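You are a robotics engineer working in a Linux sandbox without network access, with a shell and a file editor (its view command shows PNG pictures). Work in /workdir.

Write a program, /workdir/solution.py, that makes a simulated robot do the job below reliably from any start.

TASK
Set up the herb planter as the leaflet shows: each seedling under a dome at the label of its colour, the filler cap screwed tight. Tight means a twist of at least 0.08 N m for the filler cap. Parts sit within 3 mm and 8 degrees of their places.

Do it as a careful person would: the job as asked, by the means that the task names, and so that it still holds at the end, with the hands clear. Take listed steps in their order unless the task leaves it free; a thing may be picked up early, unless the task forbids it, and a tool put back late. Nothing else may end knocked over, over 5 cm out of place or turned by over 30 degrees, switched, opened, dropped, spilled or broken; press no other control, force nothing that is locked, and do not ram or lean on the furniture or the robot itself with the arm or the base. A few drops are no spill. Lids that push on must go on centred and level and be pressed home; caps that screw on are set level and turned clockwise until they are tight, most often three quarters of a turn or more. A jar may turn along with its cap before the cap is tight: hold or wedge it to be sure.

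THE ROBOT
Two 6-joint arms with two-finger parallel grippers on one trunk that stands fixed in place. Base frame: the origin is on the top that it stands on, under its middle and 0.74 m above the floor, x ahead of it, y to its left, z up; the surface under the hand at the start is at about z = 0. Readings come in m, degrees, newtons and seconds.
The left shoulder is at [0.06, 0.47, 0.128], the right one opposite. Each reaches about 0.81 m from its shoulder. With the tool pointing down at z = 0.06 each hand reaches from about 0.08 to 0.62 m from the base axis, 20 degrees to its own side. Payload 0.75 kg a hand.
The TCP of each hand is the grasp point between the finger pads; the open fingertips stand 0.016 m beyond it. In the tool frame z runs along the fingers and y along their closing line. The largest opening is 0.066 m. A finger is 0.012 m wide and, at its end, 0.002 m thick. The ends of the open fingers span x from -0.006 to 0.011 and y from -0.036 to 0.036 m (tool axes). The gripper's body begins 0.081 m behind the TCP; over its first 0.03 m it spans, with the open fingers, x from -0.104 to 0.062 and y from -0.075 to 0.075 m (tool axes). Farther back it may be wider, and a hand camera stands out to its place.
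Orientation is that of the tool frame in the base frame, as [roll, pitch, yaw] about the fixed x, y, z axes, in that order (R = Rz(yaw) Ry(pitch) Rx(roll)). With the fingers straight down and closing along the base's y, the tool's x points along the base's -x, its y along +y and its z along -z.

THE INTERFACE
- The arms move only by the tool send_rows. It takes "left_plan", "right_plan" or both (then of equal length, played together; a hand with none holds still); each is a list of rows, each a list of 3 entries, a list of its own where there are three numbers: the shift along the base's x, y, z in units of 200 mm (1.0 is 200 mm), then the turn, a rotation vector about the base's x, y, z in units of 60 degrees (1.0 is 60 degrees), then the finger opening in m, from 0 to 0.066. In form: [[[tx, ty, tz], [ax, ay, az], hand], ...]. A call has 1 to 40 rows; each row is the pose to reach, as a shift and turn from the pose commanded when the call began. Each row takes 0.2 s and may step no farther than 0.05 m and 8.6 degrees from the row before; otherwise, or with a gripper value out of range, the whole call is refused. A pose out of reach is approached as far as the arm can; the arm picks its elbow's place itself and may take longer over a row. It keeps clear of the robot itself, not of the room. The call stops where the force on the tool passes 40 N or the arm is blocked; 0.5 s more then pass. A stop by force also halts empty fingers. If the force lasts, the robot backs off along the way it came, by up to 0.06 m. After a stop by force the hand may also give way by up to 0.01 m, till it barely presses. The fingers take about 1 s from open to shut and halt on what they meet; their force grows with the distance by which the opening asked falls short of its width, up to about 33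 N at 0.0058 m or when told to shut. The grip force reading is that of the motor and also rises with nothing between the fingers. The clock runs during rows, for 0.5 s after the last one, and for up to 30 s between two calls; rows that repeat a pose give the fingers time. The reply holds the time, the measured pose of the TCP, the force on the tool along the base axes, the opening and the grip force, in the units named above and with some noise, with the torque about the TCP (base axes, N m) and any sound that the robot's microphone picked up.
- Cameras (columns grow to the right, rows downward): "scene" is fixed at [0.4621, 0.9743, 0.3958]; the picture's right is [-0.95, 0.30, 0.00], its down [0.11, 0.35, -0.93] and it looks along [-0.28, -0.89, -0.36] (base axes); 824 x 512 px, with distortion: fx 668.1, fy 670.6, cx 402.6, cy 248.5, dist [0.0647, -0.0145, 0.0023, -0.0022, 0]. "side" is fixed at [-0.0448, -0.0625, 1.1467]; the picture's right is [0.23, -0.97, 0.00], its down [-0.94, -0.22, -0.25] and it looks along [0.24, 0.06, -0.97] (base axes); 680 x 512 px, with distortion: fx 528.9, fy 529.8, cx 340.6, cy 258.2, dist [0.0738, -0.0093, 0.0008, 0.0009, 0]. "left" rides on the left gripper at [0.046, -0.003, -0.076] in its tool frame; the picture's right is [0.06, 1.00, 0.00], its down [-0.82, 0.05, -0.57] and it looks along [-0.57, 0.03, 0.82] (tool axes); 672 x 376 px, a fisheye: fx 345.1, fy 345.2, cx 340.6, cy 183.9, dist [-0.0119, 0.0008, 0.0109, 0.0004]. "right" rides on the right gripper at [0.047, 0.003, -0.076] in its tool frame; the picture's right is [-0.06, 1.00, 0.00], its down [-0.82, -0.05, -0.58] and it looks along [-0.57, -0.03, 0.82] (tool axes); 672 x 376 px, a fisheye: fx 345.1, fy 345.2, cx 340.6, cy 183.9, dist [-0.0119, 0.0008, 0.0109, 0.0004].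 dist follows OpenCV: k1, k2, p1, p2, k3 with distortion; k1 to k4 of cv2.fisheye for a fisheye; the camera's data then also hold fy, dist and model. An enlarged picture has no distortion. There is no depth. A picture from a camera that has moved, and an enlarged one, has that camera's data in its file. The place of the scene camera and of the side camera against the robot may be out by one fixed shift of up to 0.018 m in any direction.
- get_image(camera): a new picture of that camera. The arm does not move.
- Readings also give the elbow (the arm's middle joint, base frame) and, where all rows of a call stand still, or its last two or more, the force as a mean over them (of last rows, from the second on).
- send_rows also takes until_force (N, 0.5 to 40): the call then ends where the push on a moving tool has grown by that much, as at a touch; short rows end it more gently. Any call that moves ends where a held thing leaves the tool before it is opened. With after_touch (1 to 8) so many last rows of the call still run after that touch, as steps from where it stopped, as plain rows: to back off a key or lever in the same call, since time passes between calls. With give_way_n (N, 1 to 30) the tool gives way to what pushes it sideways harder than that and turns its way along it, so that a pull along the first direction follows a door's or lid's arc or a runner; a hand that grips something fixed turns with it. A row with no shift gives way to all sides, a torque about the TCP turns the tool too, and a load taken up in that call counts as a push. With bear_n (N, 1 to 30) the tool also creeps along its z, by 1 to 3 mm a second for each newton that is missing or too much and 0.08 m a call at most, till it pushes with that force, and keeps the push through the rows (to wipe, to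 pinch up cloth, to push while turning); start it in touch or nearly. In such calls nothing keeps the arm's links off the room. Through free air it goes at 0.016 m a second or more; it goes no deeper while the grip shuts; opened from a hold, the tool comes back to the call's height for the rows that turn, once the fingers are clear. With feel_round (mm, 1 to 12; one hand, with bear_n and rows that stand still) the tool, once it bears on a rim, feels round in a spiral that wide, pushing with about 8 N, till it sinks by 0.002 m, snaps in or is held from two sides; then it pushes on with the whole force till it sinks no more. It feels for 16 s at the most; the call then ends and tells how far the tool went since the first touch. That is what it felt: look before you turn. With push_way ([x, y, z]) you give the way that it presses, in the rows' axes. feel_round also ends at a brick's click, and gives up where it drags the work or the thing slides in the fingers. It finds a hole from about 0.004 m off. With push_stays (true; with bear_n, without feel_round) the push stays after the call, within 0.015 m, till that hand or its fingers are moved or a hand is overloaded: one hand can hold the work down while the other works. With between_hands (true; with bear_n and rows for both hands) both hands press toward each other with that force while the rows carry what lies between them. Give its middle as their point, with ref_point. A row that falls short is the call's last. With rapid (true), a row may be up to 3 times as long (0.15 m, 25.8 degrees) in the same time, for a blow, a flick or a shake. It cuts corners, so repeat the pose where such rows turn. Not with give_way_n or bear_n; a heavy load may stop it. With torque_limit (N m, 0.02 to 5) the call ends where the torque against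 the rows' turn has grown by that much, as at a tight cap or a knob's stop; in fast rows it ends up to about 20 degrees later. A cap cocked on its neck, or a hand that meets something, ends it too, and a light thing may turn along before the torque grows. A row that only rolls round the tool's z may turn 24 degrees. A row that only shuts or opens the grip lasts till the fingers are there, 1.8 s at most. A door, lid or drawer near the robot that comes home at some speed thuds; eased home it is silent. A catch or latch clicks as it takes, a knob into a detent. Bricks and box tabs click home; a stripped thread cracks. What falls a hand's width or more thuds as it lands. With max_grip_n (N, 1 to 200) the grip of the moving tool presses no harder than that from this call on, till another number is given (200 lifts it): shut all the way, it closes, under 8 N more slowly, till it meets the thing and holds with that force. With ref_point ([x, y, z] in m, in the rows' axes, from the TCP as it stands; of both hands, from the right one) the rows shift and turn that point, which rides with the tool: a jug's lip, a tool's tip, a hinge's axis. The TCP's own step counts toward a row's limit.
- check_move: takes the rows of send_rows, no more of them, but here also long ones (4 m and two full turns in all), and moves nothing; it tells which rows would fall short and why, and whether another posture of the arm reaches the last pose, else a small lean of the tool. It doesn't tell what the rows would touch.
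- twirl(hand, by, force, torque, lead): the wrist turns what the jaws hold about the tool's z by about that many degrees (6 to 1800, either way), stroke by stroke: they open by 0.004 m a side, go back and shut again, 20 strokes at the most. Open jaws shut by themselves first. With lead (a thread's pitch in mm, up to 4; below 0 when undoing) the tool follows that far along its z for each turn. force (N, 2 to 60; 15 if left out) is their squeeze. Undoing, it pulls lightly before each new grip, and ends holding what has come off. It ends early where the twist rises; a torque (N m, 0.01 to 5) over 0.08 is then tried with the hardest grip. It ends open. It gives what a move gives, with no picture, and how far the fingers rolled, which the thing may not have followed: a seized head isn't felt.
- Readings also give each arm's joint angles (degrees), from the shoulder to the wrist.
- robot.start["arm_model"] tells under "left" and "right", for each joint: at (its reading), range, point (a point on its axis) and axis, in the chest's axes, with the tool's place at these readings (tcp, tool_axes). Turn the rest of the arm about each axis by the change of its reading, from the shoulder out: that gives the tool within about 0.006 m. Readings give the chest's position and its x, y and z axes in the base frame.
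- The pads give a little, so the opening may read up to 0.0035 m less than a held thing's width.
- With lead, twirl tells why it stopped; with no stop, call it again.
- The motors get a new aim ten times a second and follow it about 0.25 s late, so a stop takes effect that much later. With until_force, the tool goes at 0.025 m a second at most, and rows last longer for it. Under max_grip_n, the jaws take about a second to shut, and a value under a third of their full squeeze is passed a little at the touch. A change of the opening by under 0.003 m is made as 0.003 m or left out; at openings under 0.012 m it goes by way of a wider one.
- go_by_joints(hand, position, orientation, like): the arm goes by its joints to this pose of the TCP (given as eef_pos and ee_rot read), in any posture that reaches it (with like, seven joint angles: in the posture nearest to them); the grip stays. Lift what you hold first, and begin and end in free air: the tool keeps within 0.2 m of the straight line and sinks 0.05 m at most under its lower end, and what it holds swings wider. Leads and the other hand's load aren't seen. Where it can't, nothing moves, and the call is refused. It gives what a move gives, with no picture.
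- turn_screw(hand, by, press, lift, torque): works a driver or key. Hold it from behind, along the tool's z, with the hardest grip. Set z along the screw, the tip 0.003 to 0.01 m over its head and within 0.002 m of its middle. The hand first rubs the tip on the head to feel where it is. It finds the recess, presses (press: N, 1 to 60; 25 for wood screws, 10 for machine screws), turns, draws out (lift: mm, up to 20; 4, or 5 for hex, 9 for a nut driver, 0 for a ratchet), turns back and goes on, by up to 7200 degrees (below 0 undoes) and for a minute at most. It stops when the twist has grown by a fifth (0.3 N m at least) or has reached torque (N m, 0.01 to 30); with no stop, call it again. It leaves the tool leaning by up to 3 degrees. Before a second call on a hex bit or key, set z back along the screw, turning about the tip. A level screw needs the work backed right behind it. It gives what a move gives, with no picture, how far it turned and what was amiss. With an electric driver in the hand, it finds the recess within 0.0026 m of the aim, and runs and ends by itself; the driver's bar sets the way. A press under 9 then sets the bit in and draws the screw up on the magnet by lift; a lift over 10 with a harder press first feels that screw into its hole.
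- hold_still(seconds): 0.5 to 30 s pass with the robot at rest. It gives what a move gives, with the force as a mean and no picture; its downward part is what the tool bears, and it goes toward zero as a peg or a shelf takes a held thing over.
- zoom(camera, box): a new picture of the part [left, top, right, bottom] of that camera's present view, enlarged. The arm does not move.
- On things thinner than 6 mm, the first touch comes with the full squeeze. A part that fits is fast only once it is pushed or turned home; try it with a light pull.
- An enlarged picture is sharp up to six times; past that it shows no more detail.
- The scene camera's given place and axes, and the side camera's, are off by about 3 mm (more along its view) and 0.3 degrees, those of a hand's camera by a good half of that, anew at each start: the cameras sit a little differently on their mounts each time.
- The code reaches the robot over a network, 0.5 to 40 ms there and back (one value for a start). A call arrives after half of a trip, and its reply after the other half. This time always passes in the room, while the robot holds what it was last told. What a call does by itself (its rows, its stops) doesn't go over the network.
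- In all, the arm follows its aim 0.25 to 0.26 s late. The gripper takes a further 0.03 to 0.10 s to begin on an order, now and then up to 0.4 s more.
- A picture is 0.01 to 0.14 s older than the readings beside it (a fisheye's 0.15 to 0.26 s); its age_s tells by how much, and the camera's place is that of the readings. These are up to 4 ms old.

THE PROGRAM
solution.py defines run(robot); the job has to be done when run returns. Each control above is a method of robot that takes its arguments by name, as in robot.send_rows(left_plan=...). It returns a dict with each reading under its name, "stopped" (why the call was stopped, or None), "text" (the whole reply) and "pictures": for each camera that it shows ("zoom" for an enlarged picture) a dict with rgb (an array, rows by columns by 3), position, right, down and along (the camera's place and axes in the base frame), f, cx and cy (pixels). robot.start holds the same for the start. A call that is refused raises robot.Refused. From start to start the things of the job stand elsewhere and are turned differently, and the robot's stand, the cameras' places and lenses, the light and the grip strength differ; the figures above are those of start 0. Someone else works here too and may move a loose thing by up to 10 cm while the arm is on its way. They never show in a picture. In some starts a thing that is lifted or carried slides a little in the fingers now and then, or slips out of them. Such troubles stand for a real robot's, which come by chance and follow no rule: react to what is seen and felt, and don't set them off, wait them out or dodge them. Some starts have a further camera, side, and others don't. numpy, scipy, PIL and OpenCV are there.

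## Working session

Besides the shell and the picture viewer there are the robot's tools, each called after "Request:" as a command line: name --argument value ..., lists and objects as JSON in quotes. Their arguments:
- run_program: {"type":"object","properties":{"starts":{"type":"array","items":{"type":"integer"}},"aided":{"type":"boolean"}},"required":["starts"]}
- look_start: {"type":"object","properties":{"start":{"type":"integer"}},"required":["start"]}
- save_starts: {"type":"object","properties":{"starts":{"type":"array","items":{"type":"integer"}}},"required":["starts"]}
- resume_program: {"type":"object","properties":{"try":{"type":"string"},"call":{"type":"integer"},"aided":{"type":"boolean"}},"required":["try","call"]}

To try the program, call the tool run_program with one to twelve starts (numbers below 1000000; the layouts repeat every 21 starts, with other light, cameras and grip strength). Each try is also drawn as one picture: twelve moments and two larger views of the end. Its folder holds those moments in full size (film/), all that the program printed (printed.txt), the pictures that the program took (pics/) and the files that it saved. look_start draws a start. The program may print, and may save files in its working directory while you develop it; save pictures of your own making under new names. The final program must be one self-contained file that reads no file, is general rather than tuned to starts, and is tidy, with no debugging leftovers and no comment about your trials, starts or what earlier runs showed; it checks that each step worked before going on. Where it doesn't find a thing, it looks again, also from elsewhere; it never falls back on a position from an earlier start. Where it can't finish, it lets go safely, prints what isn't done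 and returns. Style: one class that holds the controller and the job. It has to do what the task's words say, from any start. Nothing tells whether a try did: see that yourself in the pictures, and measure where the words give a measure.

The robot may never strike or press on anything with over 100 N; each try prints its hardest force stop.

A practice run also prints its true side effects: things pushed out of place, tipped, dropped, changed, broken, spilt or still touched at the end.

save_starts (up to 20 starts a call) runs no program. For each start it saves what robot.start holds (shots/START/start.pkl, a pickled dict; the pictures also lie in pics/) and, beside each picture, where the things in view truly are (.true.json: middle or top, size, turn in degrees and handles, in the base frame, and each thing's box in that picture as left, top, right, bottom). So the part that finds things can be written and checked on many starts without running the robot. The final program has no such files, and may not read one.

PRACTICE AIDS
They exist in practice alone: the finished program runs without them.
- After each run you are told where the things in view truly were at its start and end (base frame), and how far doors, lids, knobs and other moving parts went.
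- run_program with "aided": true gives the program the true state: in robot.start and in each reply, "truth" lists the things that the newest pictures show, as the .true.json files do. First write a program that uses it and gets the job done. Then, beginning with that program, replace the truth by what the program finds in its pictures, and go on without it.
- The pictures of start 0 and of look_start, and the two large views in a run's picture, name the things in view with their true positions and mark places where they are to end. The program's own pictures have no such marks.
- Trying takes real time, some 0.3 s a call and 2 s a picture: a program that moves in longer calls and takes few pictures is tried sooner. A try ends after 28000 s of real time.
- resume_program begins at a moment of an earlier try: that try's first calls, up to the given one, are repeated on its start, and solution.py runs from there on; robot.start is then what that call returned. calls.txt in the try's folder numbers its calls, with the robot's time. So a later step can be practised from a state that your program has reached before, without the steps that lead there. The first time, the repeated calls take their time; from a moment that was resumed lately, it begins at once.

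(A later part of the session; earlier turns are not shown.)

```bash
cd /workdir && ls && wc -l src/*.py dev.py build.py && cat build.py && cat src/a_geom.py src/b_parts.py
```

```text
build.py
dev.py
exp
mont.py
pics
runs
shots
solution.py
src
start0
tmp
  136 src/a_geom.py
  255 src/b_parts.py
  217 src/c_vision.py
  133 src/d_arm.py
  112 src/e_ways.py
  456 src/f_planter.py
  300 src/g_job.py
   93 dev.py
    4 build.py
 1706 total
import sys,glob
s=''.join(open(f).read() for f in sorted(glob.glob('/workdir/src/[a-z]_*.py')))
if 'dev' in sys.argv: s+=open('/workdir/dev.py').read()
open('/workdir/solution.py','w').write(s); compile(s,'solution.py','exec'); print(len(s.split('\n')),'lines')
"""Sets up the herb planter, guided by the two hand cameras."""
import cv2
import numpy as np
from scipy.spatial import ConvexHull
from scipy.spatial.transform import Rotation

MM = 1e-3
DEG = np.pi / 180
UP = np.array([0.0, 0.0, 1.0])


# ------------------------------------------------------------------ geometry

def unit(v):
    v = np.asarray(v, float)
    return v / (np.linalg.norm(v, axis=-1, keepdims=True) + 1e-12)


def skew(w):
    return np.array([[0, -w[2], w[1]], [w[2], 0, -w[0]], [-w[1], w[0], 0]], float)


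def rot(w):
    """Rotation matrix of a rotation vector."""
    angle = np.sqrt(w[0] ** 2 + w[1] ** 2 + w[2] ** 2)
    if angle < 1e-12:
        return np.eye(3)
    k = skew(w) / angle
    return np.eye(3) + np.sin(angle) * k + (1 - np.cos(angle)) * k @ k


def rotvec(R):
    return Rotation.from_matrix(R).as_rotvec()


def frame(p=(0, 0, 0), R=None, yaw=0.0):
    T = np.eye(4)
    T[:3, :3] = rot(UP * yaw) if R is None else R
    T[:3, 3] = p
    return T


def inv(T):
    return frame(-T[:3, :3].T @ T[:3, 3], T[:3, :3].T)


def apply(T, points):
    return np.asarray(points, float) @ T[:3, :3].T + T[:3, 3]


def step(d):
    """Frame of a small motion (shift, rotation vector)."""
    return frame(d[:3], rot(d[3:]))


def motion(A, B):
    """The small motion, in A's axes, that takes frame A to frame B."""
    D = inv(A) @ B
    return np.r_[D[:3, 3], rotvec(D[:3, :3])]


def adjoint(T):
    """Maps a small motion of frame T from its own axes to those of its parent."""
    R = T[:3, :3]
    return np.block([[R, skew(T[:3, 3]) @ R], [np.zeros((3, 3)), R]])


def moved(T, shift):
    return frame(T[:3, 3] + shift, T[:3, :3])


def heading(T):
    return np.arctan2(T[1, 0], T[0, 0])


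def tilt(T):
    return np.arccos(np.clip(T[2, 2], -1, 1))


def wrap(angle, period=2 * np.pi):
    return (angle + period / 2) % period - period / 2


def tool_axes(yaw, lean=0.0):
    """Fingers down, the camera looking along yaw, the fingertips leaning that way by lean."""
    return rot(UP * yaw) @ rot([0, -lean, 0]) @ np.diag([-1.0, 1.0, -1.0])


def spread(shift, turn):
    """Covariance of a pose from its standard deviations in mm and degrees."""
    return np.diag(np.r_[np.broadcast_to(shift, 3) * MM, np.broadcast_to(turn, 3) * DEG] ** 2)


# ------------------------------------------------------------------ cameras

def project(lens, points):
    """Pixels of points given in the camera's axes."""
    x, y, z = points[..., 0], points[..., 1], points[..., 2]
    if lens.get("model") == "fisheye":
        r = np.hypot(x, y) + 1e-12
        a = np.arctan2(r, z)
        k, a2 = lens["dist"], np.minimum(a, 1.3) ** 2
        s = a * (1 + a2 * (k[0] + a2 * (k[1] + a2 * (k[2] + a2 * k[3])))) / r
        x, y = x * s, y * s
    else:
        z = np.maximum(z, 1e-3)
        x, y = x / z, y / z
        if lens.get("model") == "radial":
            k1, k2, p1, p2, k3 = lens["dist"]
            r2 = np.minimum(x * x + y * y, 1.0)
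            s = 1 + r2 * (k1 + r2 * (k2 + r2 * k3))
            x, y = (x * s + 2 * p1 * x * y + p2 * (r2 + 2 * x * x),
                    y * s + 2 * p2 * x * y + p1 * (r2 + 2 * y * y))
    return np.stack([lens["f"] * x + lens["cx"], lens.get("fy", lens["f"]) * y + lens["cy"]], -1)


def rays(lens, pixels):
    """Unit directions, in the camera's axes, of pixels."""
    pixels = np.asarray(pixels, float)
    scale = np.array([lens["f"], lens.get("fy", lens["f"])])
    xy = (pixels - [lens["cx"], lens["cy"]]) / scale
    for _ in range(5):
        r = np.linalg.norm(xy, axis=-1, keepdims=True) + 1e-12
        if lens.get("model") == "fisheye":
            d = np.concatenate([xy / r * np.sin(r), np.cos(r)], -1)
        else:
            d = unit(np.concatenate([xy, np.ones_like(r)], -1))
        xy = xy + (pixels - project(lens, d)) / scale
    return d


def camera_frame(picture):
    axes = np.array([picture["right"], picture["down"], picture["along"]], float).T
    return frame(picture["position"], Rotation.from_matrix(axes).as_matrix())


# ------------------------------------------------------------------ the parts' shapes (mm)

# Colour as log red/green and log blue/green (mean, mean, spread, spread), then its range of brightness.
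COLOURS = {
    "none": (9, 9, 1, 1, 0, 0),
    "mirror": (0, 0, 9, 9, 0, 255),
    "table": (-0.13, -0.38, 0.06, 0.11, 20, 255),
    "white": (0.04, -0.12, 0.07, 0.11, 70, 255),
    "wood": (0.24, -0.62, 0.11, 0.2, 30, 255),
    "black": (0.0, -0.06, 0.07, 0.11, 0, 105),
    "blue": (-0.8, 0.55, 0.55, 0.3, 20, 255),
    "red": (1.25, -0.2, 0.5, 0.35, 25, 255),
    "cork": (0.35, -0.45, 0.16, 0.2, 40, 255),
    "soil": (0.33, -0.25, 0.16, 0.18, 12, 135),
    "green": (-0.85, -0.7, 0.36, 0.35, 22, 255),
    "purple": (0.42, 0.5, 0.28, 0.33, 18, 255),
    "yellow": (0.22, -1.6, 0.16, 0.55, 30, 255),
    "glass": (-0.15, -0.2, 0.08, 0.08, 35, 255),
}
COLOUR_ID = {name: k for k, name in enumerate(COLOURS)}
HERBS = ("green", "purple", "yellow")
TABLE = np.array([(-0.06, -0.66), (0.72, 0.65)])  # the corners of the ground that is searched (m)
HOLES = ((-85, -12), (0, -12), (85, -12))
STEM_HOLE, NECK, SOCKET = (124, 39), (-126, 41), (0, 44)


def solid(points, colour, hides_own=True):
    """A convex piece, as planes; it hides what lies behind it and is an obstacle."""
    points = np.asarray(points, float) * MM
    planes = np.unique(ConvexHull(points).equations.round(6), axis=0)
    middle = (points.min(0) + points.max(0)) / 2
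    return dict(planes=planes, colour=colour, hides_own=hides_own, middle=middle, points=points,
                radius=np.linalg.norm(points - middle, axis=1).max())


def block(x, y, z, colour, hides_own=True):
    return solid([(a, b, c) for a in x for b in y for c in z], colour, hides_own)


def drum(profile, colour, at=(0, 0), hides_own=True):
    turn = np.arange(16) * np.pi / 8
    return solid([(at[0] + r * np.cos(a), at[1] + r * np.sin(a), z) for r, z in profile for a in turn],
                 colour, hides_own)


def edge(points, tangent, face_a, face_b, spacing, rounding=0.0, crease=False):
    """Samples of an edge between two faces, each given as (normal, colour, width). The tangent runs with
    face a on its left. A crease shows by shading alone, face a being the brighter."""
    n = len(points)
    return dict(P=np.asarray(points, float) * MM, D=np.broadcast_to(unit(tangent), (n, 3)),
                A=np.broadcast_to(unit(face_a[0]), (n, 3)), B=np.broadcast_to(unit(face_b[0]), (n, 3)),
                a=np.full(n, COLOUR_ID[face_a[1]]), b=np.full(n, COLOUR_ID[face_b[1]]),
                width_a=np.full(n, face_a[2] * MM), width_b=np.full(n, face_b[2] * MM),
                spacing=np.full(n, spacing * MM), rounding=np.full(n, rounding * MM), crease=np.full(n, crease))


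def line(start, end, face_a, face_b, spacing=1.5, rounding=0.0, crease=False):
    start, end = np.array(start, float), np.array(end, float)
    length, tangent, trim = np.linalg.norm(end - start), unit(end - start), 1.0 + rounding
    along = np.linspace(trim, length - trim, max(2, int((length - 2 * trim) / spacing + 1.37)))
    return edge(start + along[:, None] * tangent, tangent, face_a, face_b, spacing, rounding, crease)


def sides(x, y):
    """Start, end and outward normal of a rectangle's sides, anticlockwise."""
    corners = np.array([(x[0], y[0], 0), (x[1], y[0], 0), (x[1], y[1], 0), (x[0], y[1], 0)], float)
    return [(p, q, unit(np.cross(q - p, UP))) for p, q in zip(corners, np.roll(corners, -1, 0))]


def box_edges(x, y, z, colour, crease=False, **options):
    edges, height = [], z[1] - z[0]
    for p, q, out in sides(x, y):
        top, bottom = UP * z[1], UP * z[0]
        edges += [line(p + top, q + top, (UP, colour, 50), (out, colour, height), crease=crease, **options),
                  line(p + bottom, q + bottom, (out, colour, height), (-UP, colour, 50), **options),
                  line(p + bottom, p + top, (np.cross(out, UP), colour, 50), (out, colour, 50), **options)]
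    return edges


def mouth_edges(x, y, z, colour, **options):
    """The edges of a rectangular opening in a top face."""
    return [line(q + UP * z, p + UP * z, (UP, colour, 50), (-out, colour, 50), crease=True, **options)
            for p, q, out in sides(x, y)]


def lathe(profile, at=(0, 0), spacing=1.5, skip=(), creases=()):
    """Edges and flanks of a turned shape. Its profile (r, z, colour of the stretch that follows, and any
    rounding) runs up the outside and down the inside; skip and creases are indices of its points."""
    at = np.array([at[0], at[1], 0.0])
    stretch = [np.subtract(q[:2], p[:2]) for p, q in zip(profile, profile[1:])]
    edges, flanks = [], []
    for k, (r, z, colour, *rounding) in enumerate(profile[:-1]):
        r1, z1 = profile[k + 1][:2]
        if z1 > z + 1 and colour != "none":
            flanks.append(dict(at=at * MM, ends=np.array([[r, z], [r1, z1]]) * MM, colour=COLOUR_ID[colour],
                               spacing=spacing * MM))
        if k == 0 or k in skip:
            continue
        turn = np.linspace(0, 2 * np.pi, int(2 * np.pi * r / spacing), endpoint=False)
        out = np.stack([np.cos(turn), np.sin(turn), 0 * turn], 1)
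        after, before = [(out * stretch[j][1] - UP * stretch[j][0], profile[j][2], np.linalg.norm(stretch[j]))
                         for j in (k, k - 1)]
        way, faces = (1, (after, before)) if stretch[k][1] > -1 else (-1, (before, after))
        edges.append(edge(at + out * r + UP * z, way * np.cross(UP, out), *faces, spacing, sum(rounding), k in creases))
    return edges, flanks


def skin(piece, spacing):
    """Points all over a solid's surface."""
    low, high = piece["points"].min(0), piece["points"].max(0)
    axes = [np.linspace(a, b, int((b - a) / (spacing * MM) + 1.9)) for a, b in zip(low, high)]
    grid = np.stack(np.meshgrid(*axes), -1).reshape(-1, 3)
    heights = grid @ piece["planes"][:, :3].T + piece["planes"][:, 3]
    height, face = heights.max(1), heights.argmax(1)
    points = (grid - piece["planes"][face, :3] * height[:, None])[np.abs(height) < 0.5 * spacing * MM]
    inside = (points @ piece["planes"][:, :3].T + piece["planes"][:, 3]).max(1) < 0.3 * MM
    return np.vstack([piece["points"], points[inside]])


def shape(solids, edges=(), turned=(), spacing=14):
    edges = list(edges) + [e for ring, _ in turned for e in ring]
    for piece in solids:
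        piece["skin"] = skin(piece, spacing)
    points = np.vstack([piece["skin"] for piece in solids])
    points = points[np.unique((points / (0.25 * spacing * MM)).round(), axis=0, return_index=True)[1]]
    low, high = points.min(0), points.max(0)
    return dict(solids=solids, flanks=[f for _, flanks in turned for f in flanks], points=points, low=low, high=high,
                colours={name for name, k in COLOUR_ID.items() if any((e["a"] == k).any() for e in edges)},
                corners=points[ConvexHull(points).vertices], middle=(low + high) / 2,
                radius=np.linalg.norm(points - (low + high) / 2, axis=1).max(),
                edges={key: np.concatenate([e[key] for e in edges]) for key in edges[0]} if edges else None)


def tank_shape():
    solids = [block((-150, 150), y, (0, 70), "white") for y in ((-65, -61), (61, 65))]
    solids += [block(x, (-65, 65), (0, 70), "white") for x in ((-150, -146), (146, 150))]
    solids.append(block((-150, 150), (-65, 65), (0, 4), "white"))
    edges = []
    for p, q, out in sides((-150, 150), (-65, 65)):
        p, q = p + unit(q - p) * 7, q - unit(q - p) * 7
        edges += [line(p + 70 * UP, q + 70 * UP, (UP, "white", 50), (out, "white", 70), 3.0, 2.0),
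                  line(p, q, (out, "mirror", 70), (-UP, "mirror", 50), 3.0, 4.4)]
    return shape(solids, edges, spacing=30)


def sleeve_shape():
    profile = [(16, 4, "none"), (16, 34, "mirror"), (12.8, 34, "mirror"), (12.8, 4, "none")]
    return shape([drum([(16, 4), (16, 34)], "white")], [], [lathe(profile, spacing=1.0, skip=(1,), creases=(2,))])


def deck_shape(labels=()):
    board, socket = ((-150, 150), (-65, 65), (6.4, 14)), ((-17, 17), (31, 57), (14, 42))
    solids = [block(*board, "wood", hides_own=False), block(*socket, "white"),
              drum([(12.4, 14), (12.4, 24)], "white", NECK)]
    edges = box_edges(*board, "wood", crease=True, spacing=2.5, rounding=0.8) + box_edges(*socket, "white", rounding=0.9)
    edges += mouth_edges((-10.2, 10.2), (37.8, 50.2), 40.5, "white")
    for (x, _), herb in zip(HOLES, labels):
        edges += [line(p + 14.2 * UP, q + 14.2 * UP, (UP, herb, 15), (UP, "wood", 15), spacing=2.0)
                  for p, q, _ in sides((x - 26, x + 26), (-61, -46))]
    turned = [lathe([(40, 14, "wood"), (23.4, 14, "wood", 1.0), (23.4, 6.4, "wood"), (40, 6.4, "none")], at, 2.0)
              for at in HOLES]
    turned.append(lathe([(20, 14, "wood"), (5.5, 14, "wood", 1.0), (5.5, 6, "none")], STEM_HOLE, 1.0, creases=(1,)))
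    turned.append(lathe([(12.4, 14, "white"), (12.4, 24.2, "white", 1.2), (8.7, 24.2, "white"), (8.7, 14, "none")],
                        NECK, 1.0, creases=(2,)))
    return shape(solids, edges, turned)


def float_shape():
    profile = [(0, 0, "cork"), (11.8, 0, "cork", 1.0), (11.8, 18, "cork", 0.8), (3.9, 18, "red"), (3.9, 84.5, "red"),
               (2, 89, "red"), (0, 89, "none")]
    return shape([drum([(12, 0), (12, 18)], "cork"), drum([(4, 18), (4, 84.5), (2, 89)], "red")], [],
                 [lathe(profile, spacing=1.0, skip=(4,))])


def cap_shape():
    profile = [(0, 0, "blue"), (16.6, 0, "blue"), (16.6, 16, "blue", 1.6), (0, 16, "none")]
    return shape([drum([(16.8, 0), (16.8, 16)], "blue")], [], [lathe(profile, spacing=1.0)])


def cup_shape():
    profile = [(0, 0), (17.5, 0), (23, 36), (28.9, 36), (28.9, 39), (25.7, 39), (25.7, 45.5), (23.7, 48), (21, 48), (21, 30)]
    solids = [drum(profile[a:b], "black") for a, b in ((1, 3), (3, 5), (5, 8))]
    return shape(solids, [], [lathe([(r, z, "black") for r, z in profile], skip=(6,), creases=(8,))])


def seedling_shape(herb):
    solids = [drum([(13.4, 0), (19.1, 39.7), (19.1, 53)], "soil"), drum([(4, 53), (15, 64), (15, 73), (6, 79)], "none")]
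    profile = [(0, 0, "soil"), (13.4, 0, "soil"), (19.1, 39.7, herb), (19.1, 53, "soil"), (0, 53, "none")]
    return shape(solids, [], [lathe(profile, spacing=1.0)])


def dome_shape():
    glass = [(28.7, 0), (28.7, 40.5), (26.5, 49), (20, 55), (7, 56.5)]
    knob = [(0, 56.5, "white"), (7, 56.5, "white"), (7, 69, "white", 1.7), (0, 69, "none")]
    return shape([drum(glass, "glass", hides_own=False), drum([(7, 56.5), (7, 69)], "white")], [],
                 [lathe([(r, z, "mirror") for r, z in [(0, 0)] + glass]), lathe(knob, spacing=0.8)])


def post_shape():
    x, y = (-10, 10), (-6, 6)
    return shape([block(x, y, (0, 160), "mirror")], box_edges(x, y, (1.5, 158.5), "mirror"))


def hood_shape():
    boxes = [(((-17, 17), (-13, 13), (0, 30)), 1.1), (((-12, 12), (-40, -13), (0.4, 13.7)), 1.7),
             (((-115, 115), (-72, -40), (0.4, 18)), 3.9)]
    return shape([block(*size, "white") for size, _ in boxes],
                 [e for size, rounding in boxes for e in box_edges(*size, "white", rounding=rounding)])


def holder_shape(size, colour):
    return shape([block(*size, colour)], box_edges(*size, colour, spacing=2.0, rounding=1.2))


def leaflet_shape():
    corners = np.array([(-212, 0, 0), (212, 0, 0), (212, 170, 243), (-212, 170, 243)], float)
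    front = np.cross(corners[1] - corners[0], corners[3] - corners[0])
    edges = [line(p, q, (front, "white", 50), (-front + np.cross(q - p, front) / 400, "white", 1), 4.0)
             for p, q in zip(corners[[3, 0, 1]], corners[:3])]
    return shape([solid([*corners, (-212, 170, 0), (212, 170, 0)], "white")], edges, spacing=40)


def finger_shape(side):
    """One finger, its inner tip edge in the plane y = 0 of the tool."""
    sections = (((-2, 9), (0, 2), 17), ((-9, 14), (1, 11), -5), ((-19, 22), (3, 23), -34), ((-22, 32), (5, 33), -55),
                ((-22, 32), (6, 33), -80))
    hull = [(x, side * y, z) for xs, ys, z in sections for x in xs for y in ys]
    return shape([solid(hull, "black", hides_own=False)], spacing=16)


def tips_shape():
    """The outline of the open fingertips as the hand's own camera sees it."""
    corners = np.array([(13, 44, -5), (8.7, 34, 17), (8.7, 33, 17), (-1.5, 33, 17), (-8.1, 34.5, -5)])
    ends = [(corners[k], corners[k + 1]) for k in (0, 2, 3)]
    ends += [(q * [1, -1, 1], p * [1, -1, 1]) for p, q in ends]
    return shape([block((-20, 20), (-20, 20), (-120, -100), "black")],
                 [line(p, q, (-UP, "black", 500), (UP, "black", 500), 1.2) for p, q in ends])


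SHAPES = {"tank": tank_shape(), "sleeve": sleeve_shape(), "deck": deck_shape(), "float": float_shape(),
          "cap": cap_shape(), "cup": cup_shape(), "dome": dome_shape(), "post": post_shape(), "hood": hood_shape(),
          "stand": holder_shape(((-35, 35), (-35, 35), (0, 28)), "wood"),
          "tray": holder_shape(((-110, 110), (-25, 25), (0, 24)), "black"),
          "leaflet": leaflet_shape(), **{herb: seedling_shape(herb) for herb in HERBS}}
FINGERS, TIPS = [finger_shape(1), finger_shape(-1)], tips_shape()
PALM = shape([block((-24, 32), (-75, 75), (-112, -81), "black"), block((32, 65), (-23, 23), (-150, -66), "black"),
              block((-104, -24), (-26, 26), (-150, -90), "black"), block((-38, 38), (-38, 38), (-225, -112), "black")],
             spacing=22)
LINK = shape([block((-20, 320), (-40, 40), (-35, 35), "black")], spacing=45)
ARM_BASE = shape([drum([(108, 0), (108, 10)], "black"), drum([(70, 10), (70, 80)], "black"),
                  drum([(50, 80), (50, 190)], "black"), block((-190, -50), (-50, 50), (0, 70), "black")], spacing=40)
MAST = shape([drum([(48, 0), (48, 45)], "black"), drum([(36, 45), (36, 95)], "black"),
              solid([(x + dx, y, z) for x, z in ((0, 90), (-200, 700)) for dx in (-22, 22) for y in (-22, 22)], "black")],
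             spacing=40)
```

```bash
cd /workdir && cat src/d_arm.py src/e_ways.py
```

```text
# ------------------------------------------------------------------ the arms

HANDS = ("left", "right")
OTHER = dict(zip(HANDS, HANDS[::-1]))
SIDE = dict(left=1, right=-1)
UPPER_ARM, FOREARM, HAND_LENGTH, ELBOW_SET = 0.30594, 0.3, 0.1998, 11.31 * DEG
FLANGE = frame([HAND_LENGTH, 0, 0], [[0, 0, 1], [0, 1, 0], [-1, 0, 0]])
JOINT_LOW = np.array([-150, -95, 27, -100, 14, -169]) * DEG
JOINT_HIGH = np.array([150, 66, 168, 100, 121, 169]) * DEG
# How far each joint's reading may be from the truth: a fixed part, a part that grows with its load, and its play.
JOINT_ERROR = np.array([1.5, 1.5, 1.5, 4, 4, 4, 0.01, 0.3, 0.3, 0.3, 0.3, 0.01, 0.04, 0.05, 0.05, 0.08, 0.08, 0.08]) * DEG
# How far a joint's command must lead it to bear its load, and further to turn it: fixed, and for a unit of load.
SAG = np.array([[0, 0, -0.35, 0, 0, 0], [0, 0.79, 0, 1.0, 0.5, 0]]) * DEG
FRICTION = np.array([[0.15, 0.37, 0.42, 0.1, 0.15, 0.15], [0, 0.4, 0, 0.27, 0.6, 0]]) * DEG
LEAD_ERROR = np.array([0.03, 0.15, 0.12, 0.05, 0.08, 0.03, 0.05, 0.1, 0.08, 0.05, 0.06, 0.05]) * DEG
EASE_OFF = np.array([0, 0.8, 0.6, 0, 0, 0])  # the share of that further lead that is taken back against creep
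SWING = np.array([0.5, 0.4, 0.35, 0.15, 0.2, 0.1])  # about how far the hand goes for a radian of each joint
RELAY_COST = 1.5
WIDE_OPEN = 0.066
SIGHT = 20 * DEG  # from the fingers' direction to the middle of what the hand's camera sees past them


def joint(axis, angle, ahead=0.0):
    """Frames that stand ahead along x and are turned about one axis."""
    T = np.tile(frame([ahead, 0, 0]), np.shape(angle) + (1, 1))
    i, j = (axis + 1) % 3, (axis + 2) % 3
    T[..., i, i] = T[..., j, j] = np.cos(angle)
    T[..., j, i], T[..., i, j] = np.sin(angle), -np.sin(angle)
    return T


def links(q):
    """The frames after each joint and that of the tool, from the shoulder, for one posture or an array."""
    q = np.moveaxis(q, -1, 0)
    frames = [joint(2, q[0])]
    for turn in (joint(1, q[1] + ELBOW_SET - np.pi / 2), joint(1, q[2] - ELBOW_SET, UPPER_ARM), joint(0, q[3], FOREARM),
                 joint(1, q[4]), joint(0, q[5]), FLANGE):
        frames.append(frames[-1] @ turn)
    return frames


def forward(q):
    """The tool's frame, and its motion (in its own axes) for each joint's turn."""
    *frames, T = links(q)
    axes = np.array([F[:3, k] for F, k in zip(frames, (2, 1, 1, 0, 1, 0))])
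    arms = T[:3, 3] - np.array(frames)[:, :3, 3]
    return T, np.hstack([np.cross(axes, arms) @ T[:3, :3], axes @ T[:3, :3]]).T


def inverse(T):
    """The joint angles, elbow up, for one tool frame or an array; out of reach the elbow is straight."""
    x, y, z = np.moveaxis(T[..., :3, 3] - HAND_LENGTH * T[..., :3, 2], -1, 0)
    waist, r = np.arctan2(y, x), np.hypot(x, y)
    bend = np.arccos(np.clip((r * r + z * z - UPPER_ARM ** 2 - FOREARM ** 2) / (2 * UPPER_ARM * FOREARM), -1, 1))
    upper = np.arctan2(r, z) - np.arctan2(FOREARM * np.sin(bend), UPPER_ARM + FOREARM * np.cos(bend))
    forearm = (joint(2, waist) @ joint(1, upper + bend - np.pi / 2))[..., :3, :3]
    M = np.swapaxes(forearm, -1, -2) @ T[..., :3, :3] @ FLANGE[:3, :3].T
    return np.stack([waist, upper - ELBOW_SET, bend + ELBOW_SET, np.arctan2(M[..., 1, 0], -M[..., 2, 0]),
                     np.arccos(np.clip(M[..., 0, 0], -1, 1)), np.arctan2(M[..., 0, 1], M[..., 0, 2])], -1)


def strain(q):
    """A cost that grows as a joint nears the end of its range, and is infinite past it."""
    room = np.minimum(q - JOINT_LOW, JOINT_HIGH - q) / (np.array([10, 10, 22, 20, 10, 12]) * DEG)
    return np.where(room > 0, np.maximum(1 - room, 0) ** 2, np.inf).sum(-1)


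def leverage(q):
    """Each joint's load from the arm's weight, as a lever in units of 0.3 m."""
    T, J = forward(q)
    lever = T[2, :3] @ (J[:3] + np.cross(J[3:].T, [0, 0, -0.092]).T) / 0.3
    lever[1] -= UPPER_ARM * np.sin(q[1] + ELBOW_SET)
    return lever


def raised(q, height, radius):
    """The posture with the hand turned as in q, its wrist at least that high and at most that far out."""
    T = links(q)[-1]
    wrist = T[:3, 3] - HAND_LENGTH * T[:3, 2]
    z, r = max(wrist[2], height), np.hypot(*wrist[:2])
    radius = min(r, radius, np.sqrt(max(0.58 ** 2 - z * z, 0.04)))
    return np.clip(inverse(moved(T, np.r_[wrist[:2] * radius / r, z] - wrist)), JOINT_LOW, JOINT_HIGH)


def finger_frames(opening):
    return [(finger, frame([0, side * opening / 2, 0])) for finger, side in zip(FINGERS, (1, -1))]


def hand_points(opening):
    return np.vstack([PALM["points"]] + [apply(T, finger["points"]) for finger, T in finger_frames(opening)])


def carried(frames, points):
    """Points that ride on each of an array of frames."""
    return np.swapaxes(frames[..., :3, :3] @ points.T + frames[..., :3, 3:], -1, -2)


def clearance(points, obstacles, enough=0.04):
    """For each row of points, the least distance to the obstacles (shape, frame) and the walls, up to enough."""
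    flat = points.reshape(-1, 3)
    distance = np.minimum(np.minimum(flat[:, 1] + 0.71, 0.74 - flat[:, 0]), enough)
    low, high = flat.min(0) - enough, flat.max(0) + enough
    for model, T in obstacles:
        extent = apply(T, model["corners"])
        lowest, highest = extent.min(0), extent.max(0)
        if (lowest > high).any() or (highest < low).any():
            continue
        near = np.flatnonzero(flat[:, 2] < highest[2] + enough)
        near = near[((flat[near] > lowest - enough) & (flat[near] < highest + enough)).all(1)]
        local = apply(inv(T), flat[near])
        for piece in model["solids"] if len(near) else ():
            height = (local @ piece["planes"][:, :3].T + piece["planes"][:, 3]).max(1)
            distance[near] = np.minimum(distance[near], height)
    return distance.reshape(points.shape[:-1]).min(-1)


def crowding(points, obstacles, least, plenty):
    """A cost for each row of points that grows from plenty of room and is infinite under the least."""
    room = np.minimum(clearance(points, obstacles), points[..., 2].min(-1))
    return np.where(room < least, np.inf, np.maximum(1 - room / plenty, 0) ** 2)


def eased(steps):
    """The shares of a way, starting and ending gently, with none longer than one in that many steps."""
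    t = np.linspace(0, 1, int(1.5 * steps) + 2)[1:]
    return t * t * (3 - 2 * t)


def read_frame(reading, hand):
    return frame(reading[hand + "_eef_pos"],
                 Rotation.from_euler("xyz", reading[hand + "_ee_rot"], degrees=True).as_matrix())


# ------------------------------------------------------------------ how each part is found and handled

# The colour that gives a thing away, that patch's height and width (mm), and the share of its edges that must show.
CUES = {"deck": ("wood", 14, 90, 0.62), "tank": ("white", 35, 100, 0.62), "hood": ("white", 18, 30, 0.62),
        "stand": ("wood", 28, 60, 0.7), "tray": ("black", 24, 50, 0.6), "cap": ("blue", 14, 30, 0.65),
        "float": ("red", 55, 8, 0.65), "cup": ("black", 40, 50, 0.55), "dome": ("white", 66, 14, 0.65),
        "post": ("mirror", 80, 20, 0.55), "sleeve": ("white", 34, 30, 0.55), "leaflet": ("white", 0, 100, 0.4),
        **{herb: (herb, 46, 12, 0.5) for herb in HERBS}}
# How many turns about its own z leave a thing the same; round things count as 24.
SYMMETRY = {"deck": 1, "hood": 1, "leaflet": 1, "tank": 2, "tray": 2, "post": 2, "stand": 4}


LOOSE = ("stand", "hood", "tray", "cap", "float", *HERBS, *(f"{kind} {k}" for kind in ("cup", "dome") for k in (1, 2, 3)))
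NUDGE, SLIP = spread((6, 6, 2), (2, 2, 4)), spread((3, 3, 4), (6, 6, 2))


def handling(kind, floor, width, force, entry, rise, slack, at=(0, 0)):
    """How a part is gripped and fitted. floor is the lowest that the fingers go on it; it meets its seat entry
    above home, where it may be slack off the middle, and is free at rise (all mm)."""
    count = SYMMETRY.get(kind, 24)
    grips = []
    for yaw in (0, np.pi) if count == 1 else (0,):
        for lean in np.arange(-60, 61, 7.5) * DEG:
            axes = tool_axes(yaw, lean)
            touch = axes @ [3.5 + np.clip(lean / (8 * DEG), -2, 2), 0, 17]
            lowest = (FINGERS[0]["points"] @ axes[2]).min() / MM
            grips.append(frame(np.array([at[0] - touch[0], at[1] - touch[1], floor - lowest]) * MM, axes))
    return dict(grips=np.array(grips), turns=joint(2, np.arange(count) * 2 * np.pi / count), width=width * MM,
                opening=min(WIDE_OPEN, (width + 22) * MM), force=force, entry=entry * MM, rise=rise * MM,
                slack=slack * MM, point=np.array([*at, floor + 5]) * MM, hover=SHAPES[kind]["high"][2] + (22 - floor) * MM)


HANDLING = {"float": handling("float", 69, 7.8, 25, 30, 82, 1.2),
            "deck": handling("deck", 18, 26, 200, 23, 45, 1.5, SOCKET),
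            "cap": handling("cap", 3, 33.2, 20, 8, 30, 1.2),
            "cup": handling("cup", 40.3, 51.4, 20, 10, 50, 2.0),
            "dome": handling("dome", 58.5, 14, 20, 9, 55, 1.5),
            "post": handling("post", 132, 12, 200, 28, 45, 1.2),
            "hood": handling("hood", 15.5, 26, 200, 26, 42, 1.2),
            **{herb: handling(herb, 46, 38.2, 15, 10, 58, 2.0) for herb in HERBS}}


def seat(at, height):
    return frame(np.array([*at, height]) * MM)


def hull_mask(view, things):
    """The pixels that things (shape, pose in the camera's axes) cover."""
    mask = np.zeros(view["rgb"].shape[:2], np.uint8)
    for model, pose in things:
        for piece in model["solids"]:
            points = apply(pose, piece["skin"])
            points = points[points[:, 2] > 0.01]
            if len(points) > 2:
                cv2.fillConvexPoly(mask, cv2.convexHull(project(view["lens"], points).astype(np.int32)), 1)
    return cv2.dilate(mask, np.ones((7, 7), np.uint8)) > 0


def on_level(view, eye, pixels, height):
    """Where the rays of pixels, from a camera at frame eye, meet a level plane."""
    way = rays(view["lens"], pixels) @ eye[:3, :3].T
    return eye[:3, 3] + way * (eye[2, 3] - height) / np.maximum(-way[..., 2:], 1e-3)


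def cue_spots(view, eye, kind, known):
    """Places on the table where a patch of a thing's colour shows that the known things do not explain."""
    colour, height, width, _ = CUES[kind]
    rows, columns = view["rgb"].shape[:2]
    grid = on_level(view, eye, np.stack(np.meshgrid(np.arange(2, columns, 4), np.arange(2, rows, 4)), -1), height * MM)
    inside = ((grid[..., :2] > TABLE[0]) & (grid[..., :2] < TABLE[1])).all(-1)
    inside &= np.linalg.norm(grid - eye[:3, 3], axis=-1) < 0.62
    patch = colour_map(view, COLOUR_ID[colour]) * ~hull_mask(view, known)
    patch *= cv2.resize(inside.astype(np.float32), (columns, rows))
    size = 0.3 * width * MM * view["lens"]["f"] / (1.15 * (eye[2, 3] - height * MM))
    heat = cv2.GaussianBlur(patch, (0, 0), size) - 0.5 * cv2.GaussianBlur(patch, (0, 0), 3 * size)
    for _ in range(6 if width < 20 else 4):
        _, peak, _, pixel = cv2.minMaxLoc(heat)
        if peak < 0.15:
            return
        cv2.circle(heat, pixel, int(4 * size + 6), 0, -1)
        yield on_level(view, eye, pixel, height * MM)


def sweep(view, eye, model, poses, reach):
    """Shifts each of a model's poses over the table to where its outline fits best; the best come first."""
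    stride = max(3 * MM, reach / 12)
    line_up = np.arange(-reach, reach + 1e-6, stride)
    shifts = np.stack(np.meshgrid(line_up, line_up, 0), -1).reshape(-1, 3)
    rng, lens, found = np.random.default_rng(0), view["lens"], []
    for T in poses:
        pose = inv(eye) @ T
        _, P, D, inner, outer, length = contour(model, inv(pose)[:3, 3], lens["f"])
        length = length * (inner != outer)
        pick = rng.choice(len(P), 70, p=length / length.sum())
        X = apply(pose, P[pick])
        normal = unit(project(lens, apply(pose, P[pick] + D[pick] * 1e-4)) - project(lens, X))[:, ::-1] * [-1, 1]
        gap = max(1.5, 0.8 * stride * lens["f"] / np.linalg.norm(X.mean(0)))
        score = outline_score(view, project(lens, X + (shifts @ eye[:3, :3])[:, None]), normal, inner[pick], gap)
        found.append((score.max() / len(pick), moved(T, shifts[score.argmax()])))
    return sorted(found, key=lambda entry: -entry[0])


def band_colour(view, pose):
    """Which herb's colour the band of a seedling at this pose has."""
    eye = inv(pose)[:3, 3]
    angles = np.arctan2(eye[1], eye[0]) + np.linspace(-0.9, 0.9, 15)
    band = np.stack([19.1 * np.cos(angles), 19.1 * np.sin(angles), np.full(15, 46.0)], 1) * MM
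    pixels = project(view["lens"], apply(pose, band))[None]
    votes = [sample(colour_map(view, COLOUR_ID[herb]), pixels).mean() for herb in HERBS]
    return HERBS[np.argmax(votes)] if max(votes) > 0.35 else None
```

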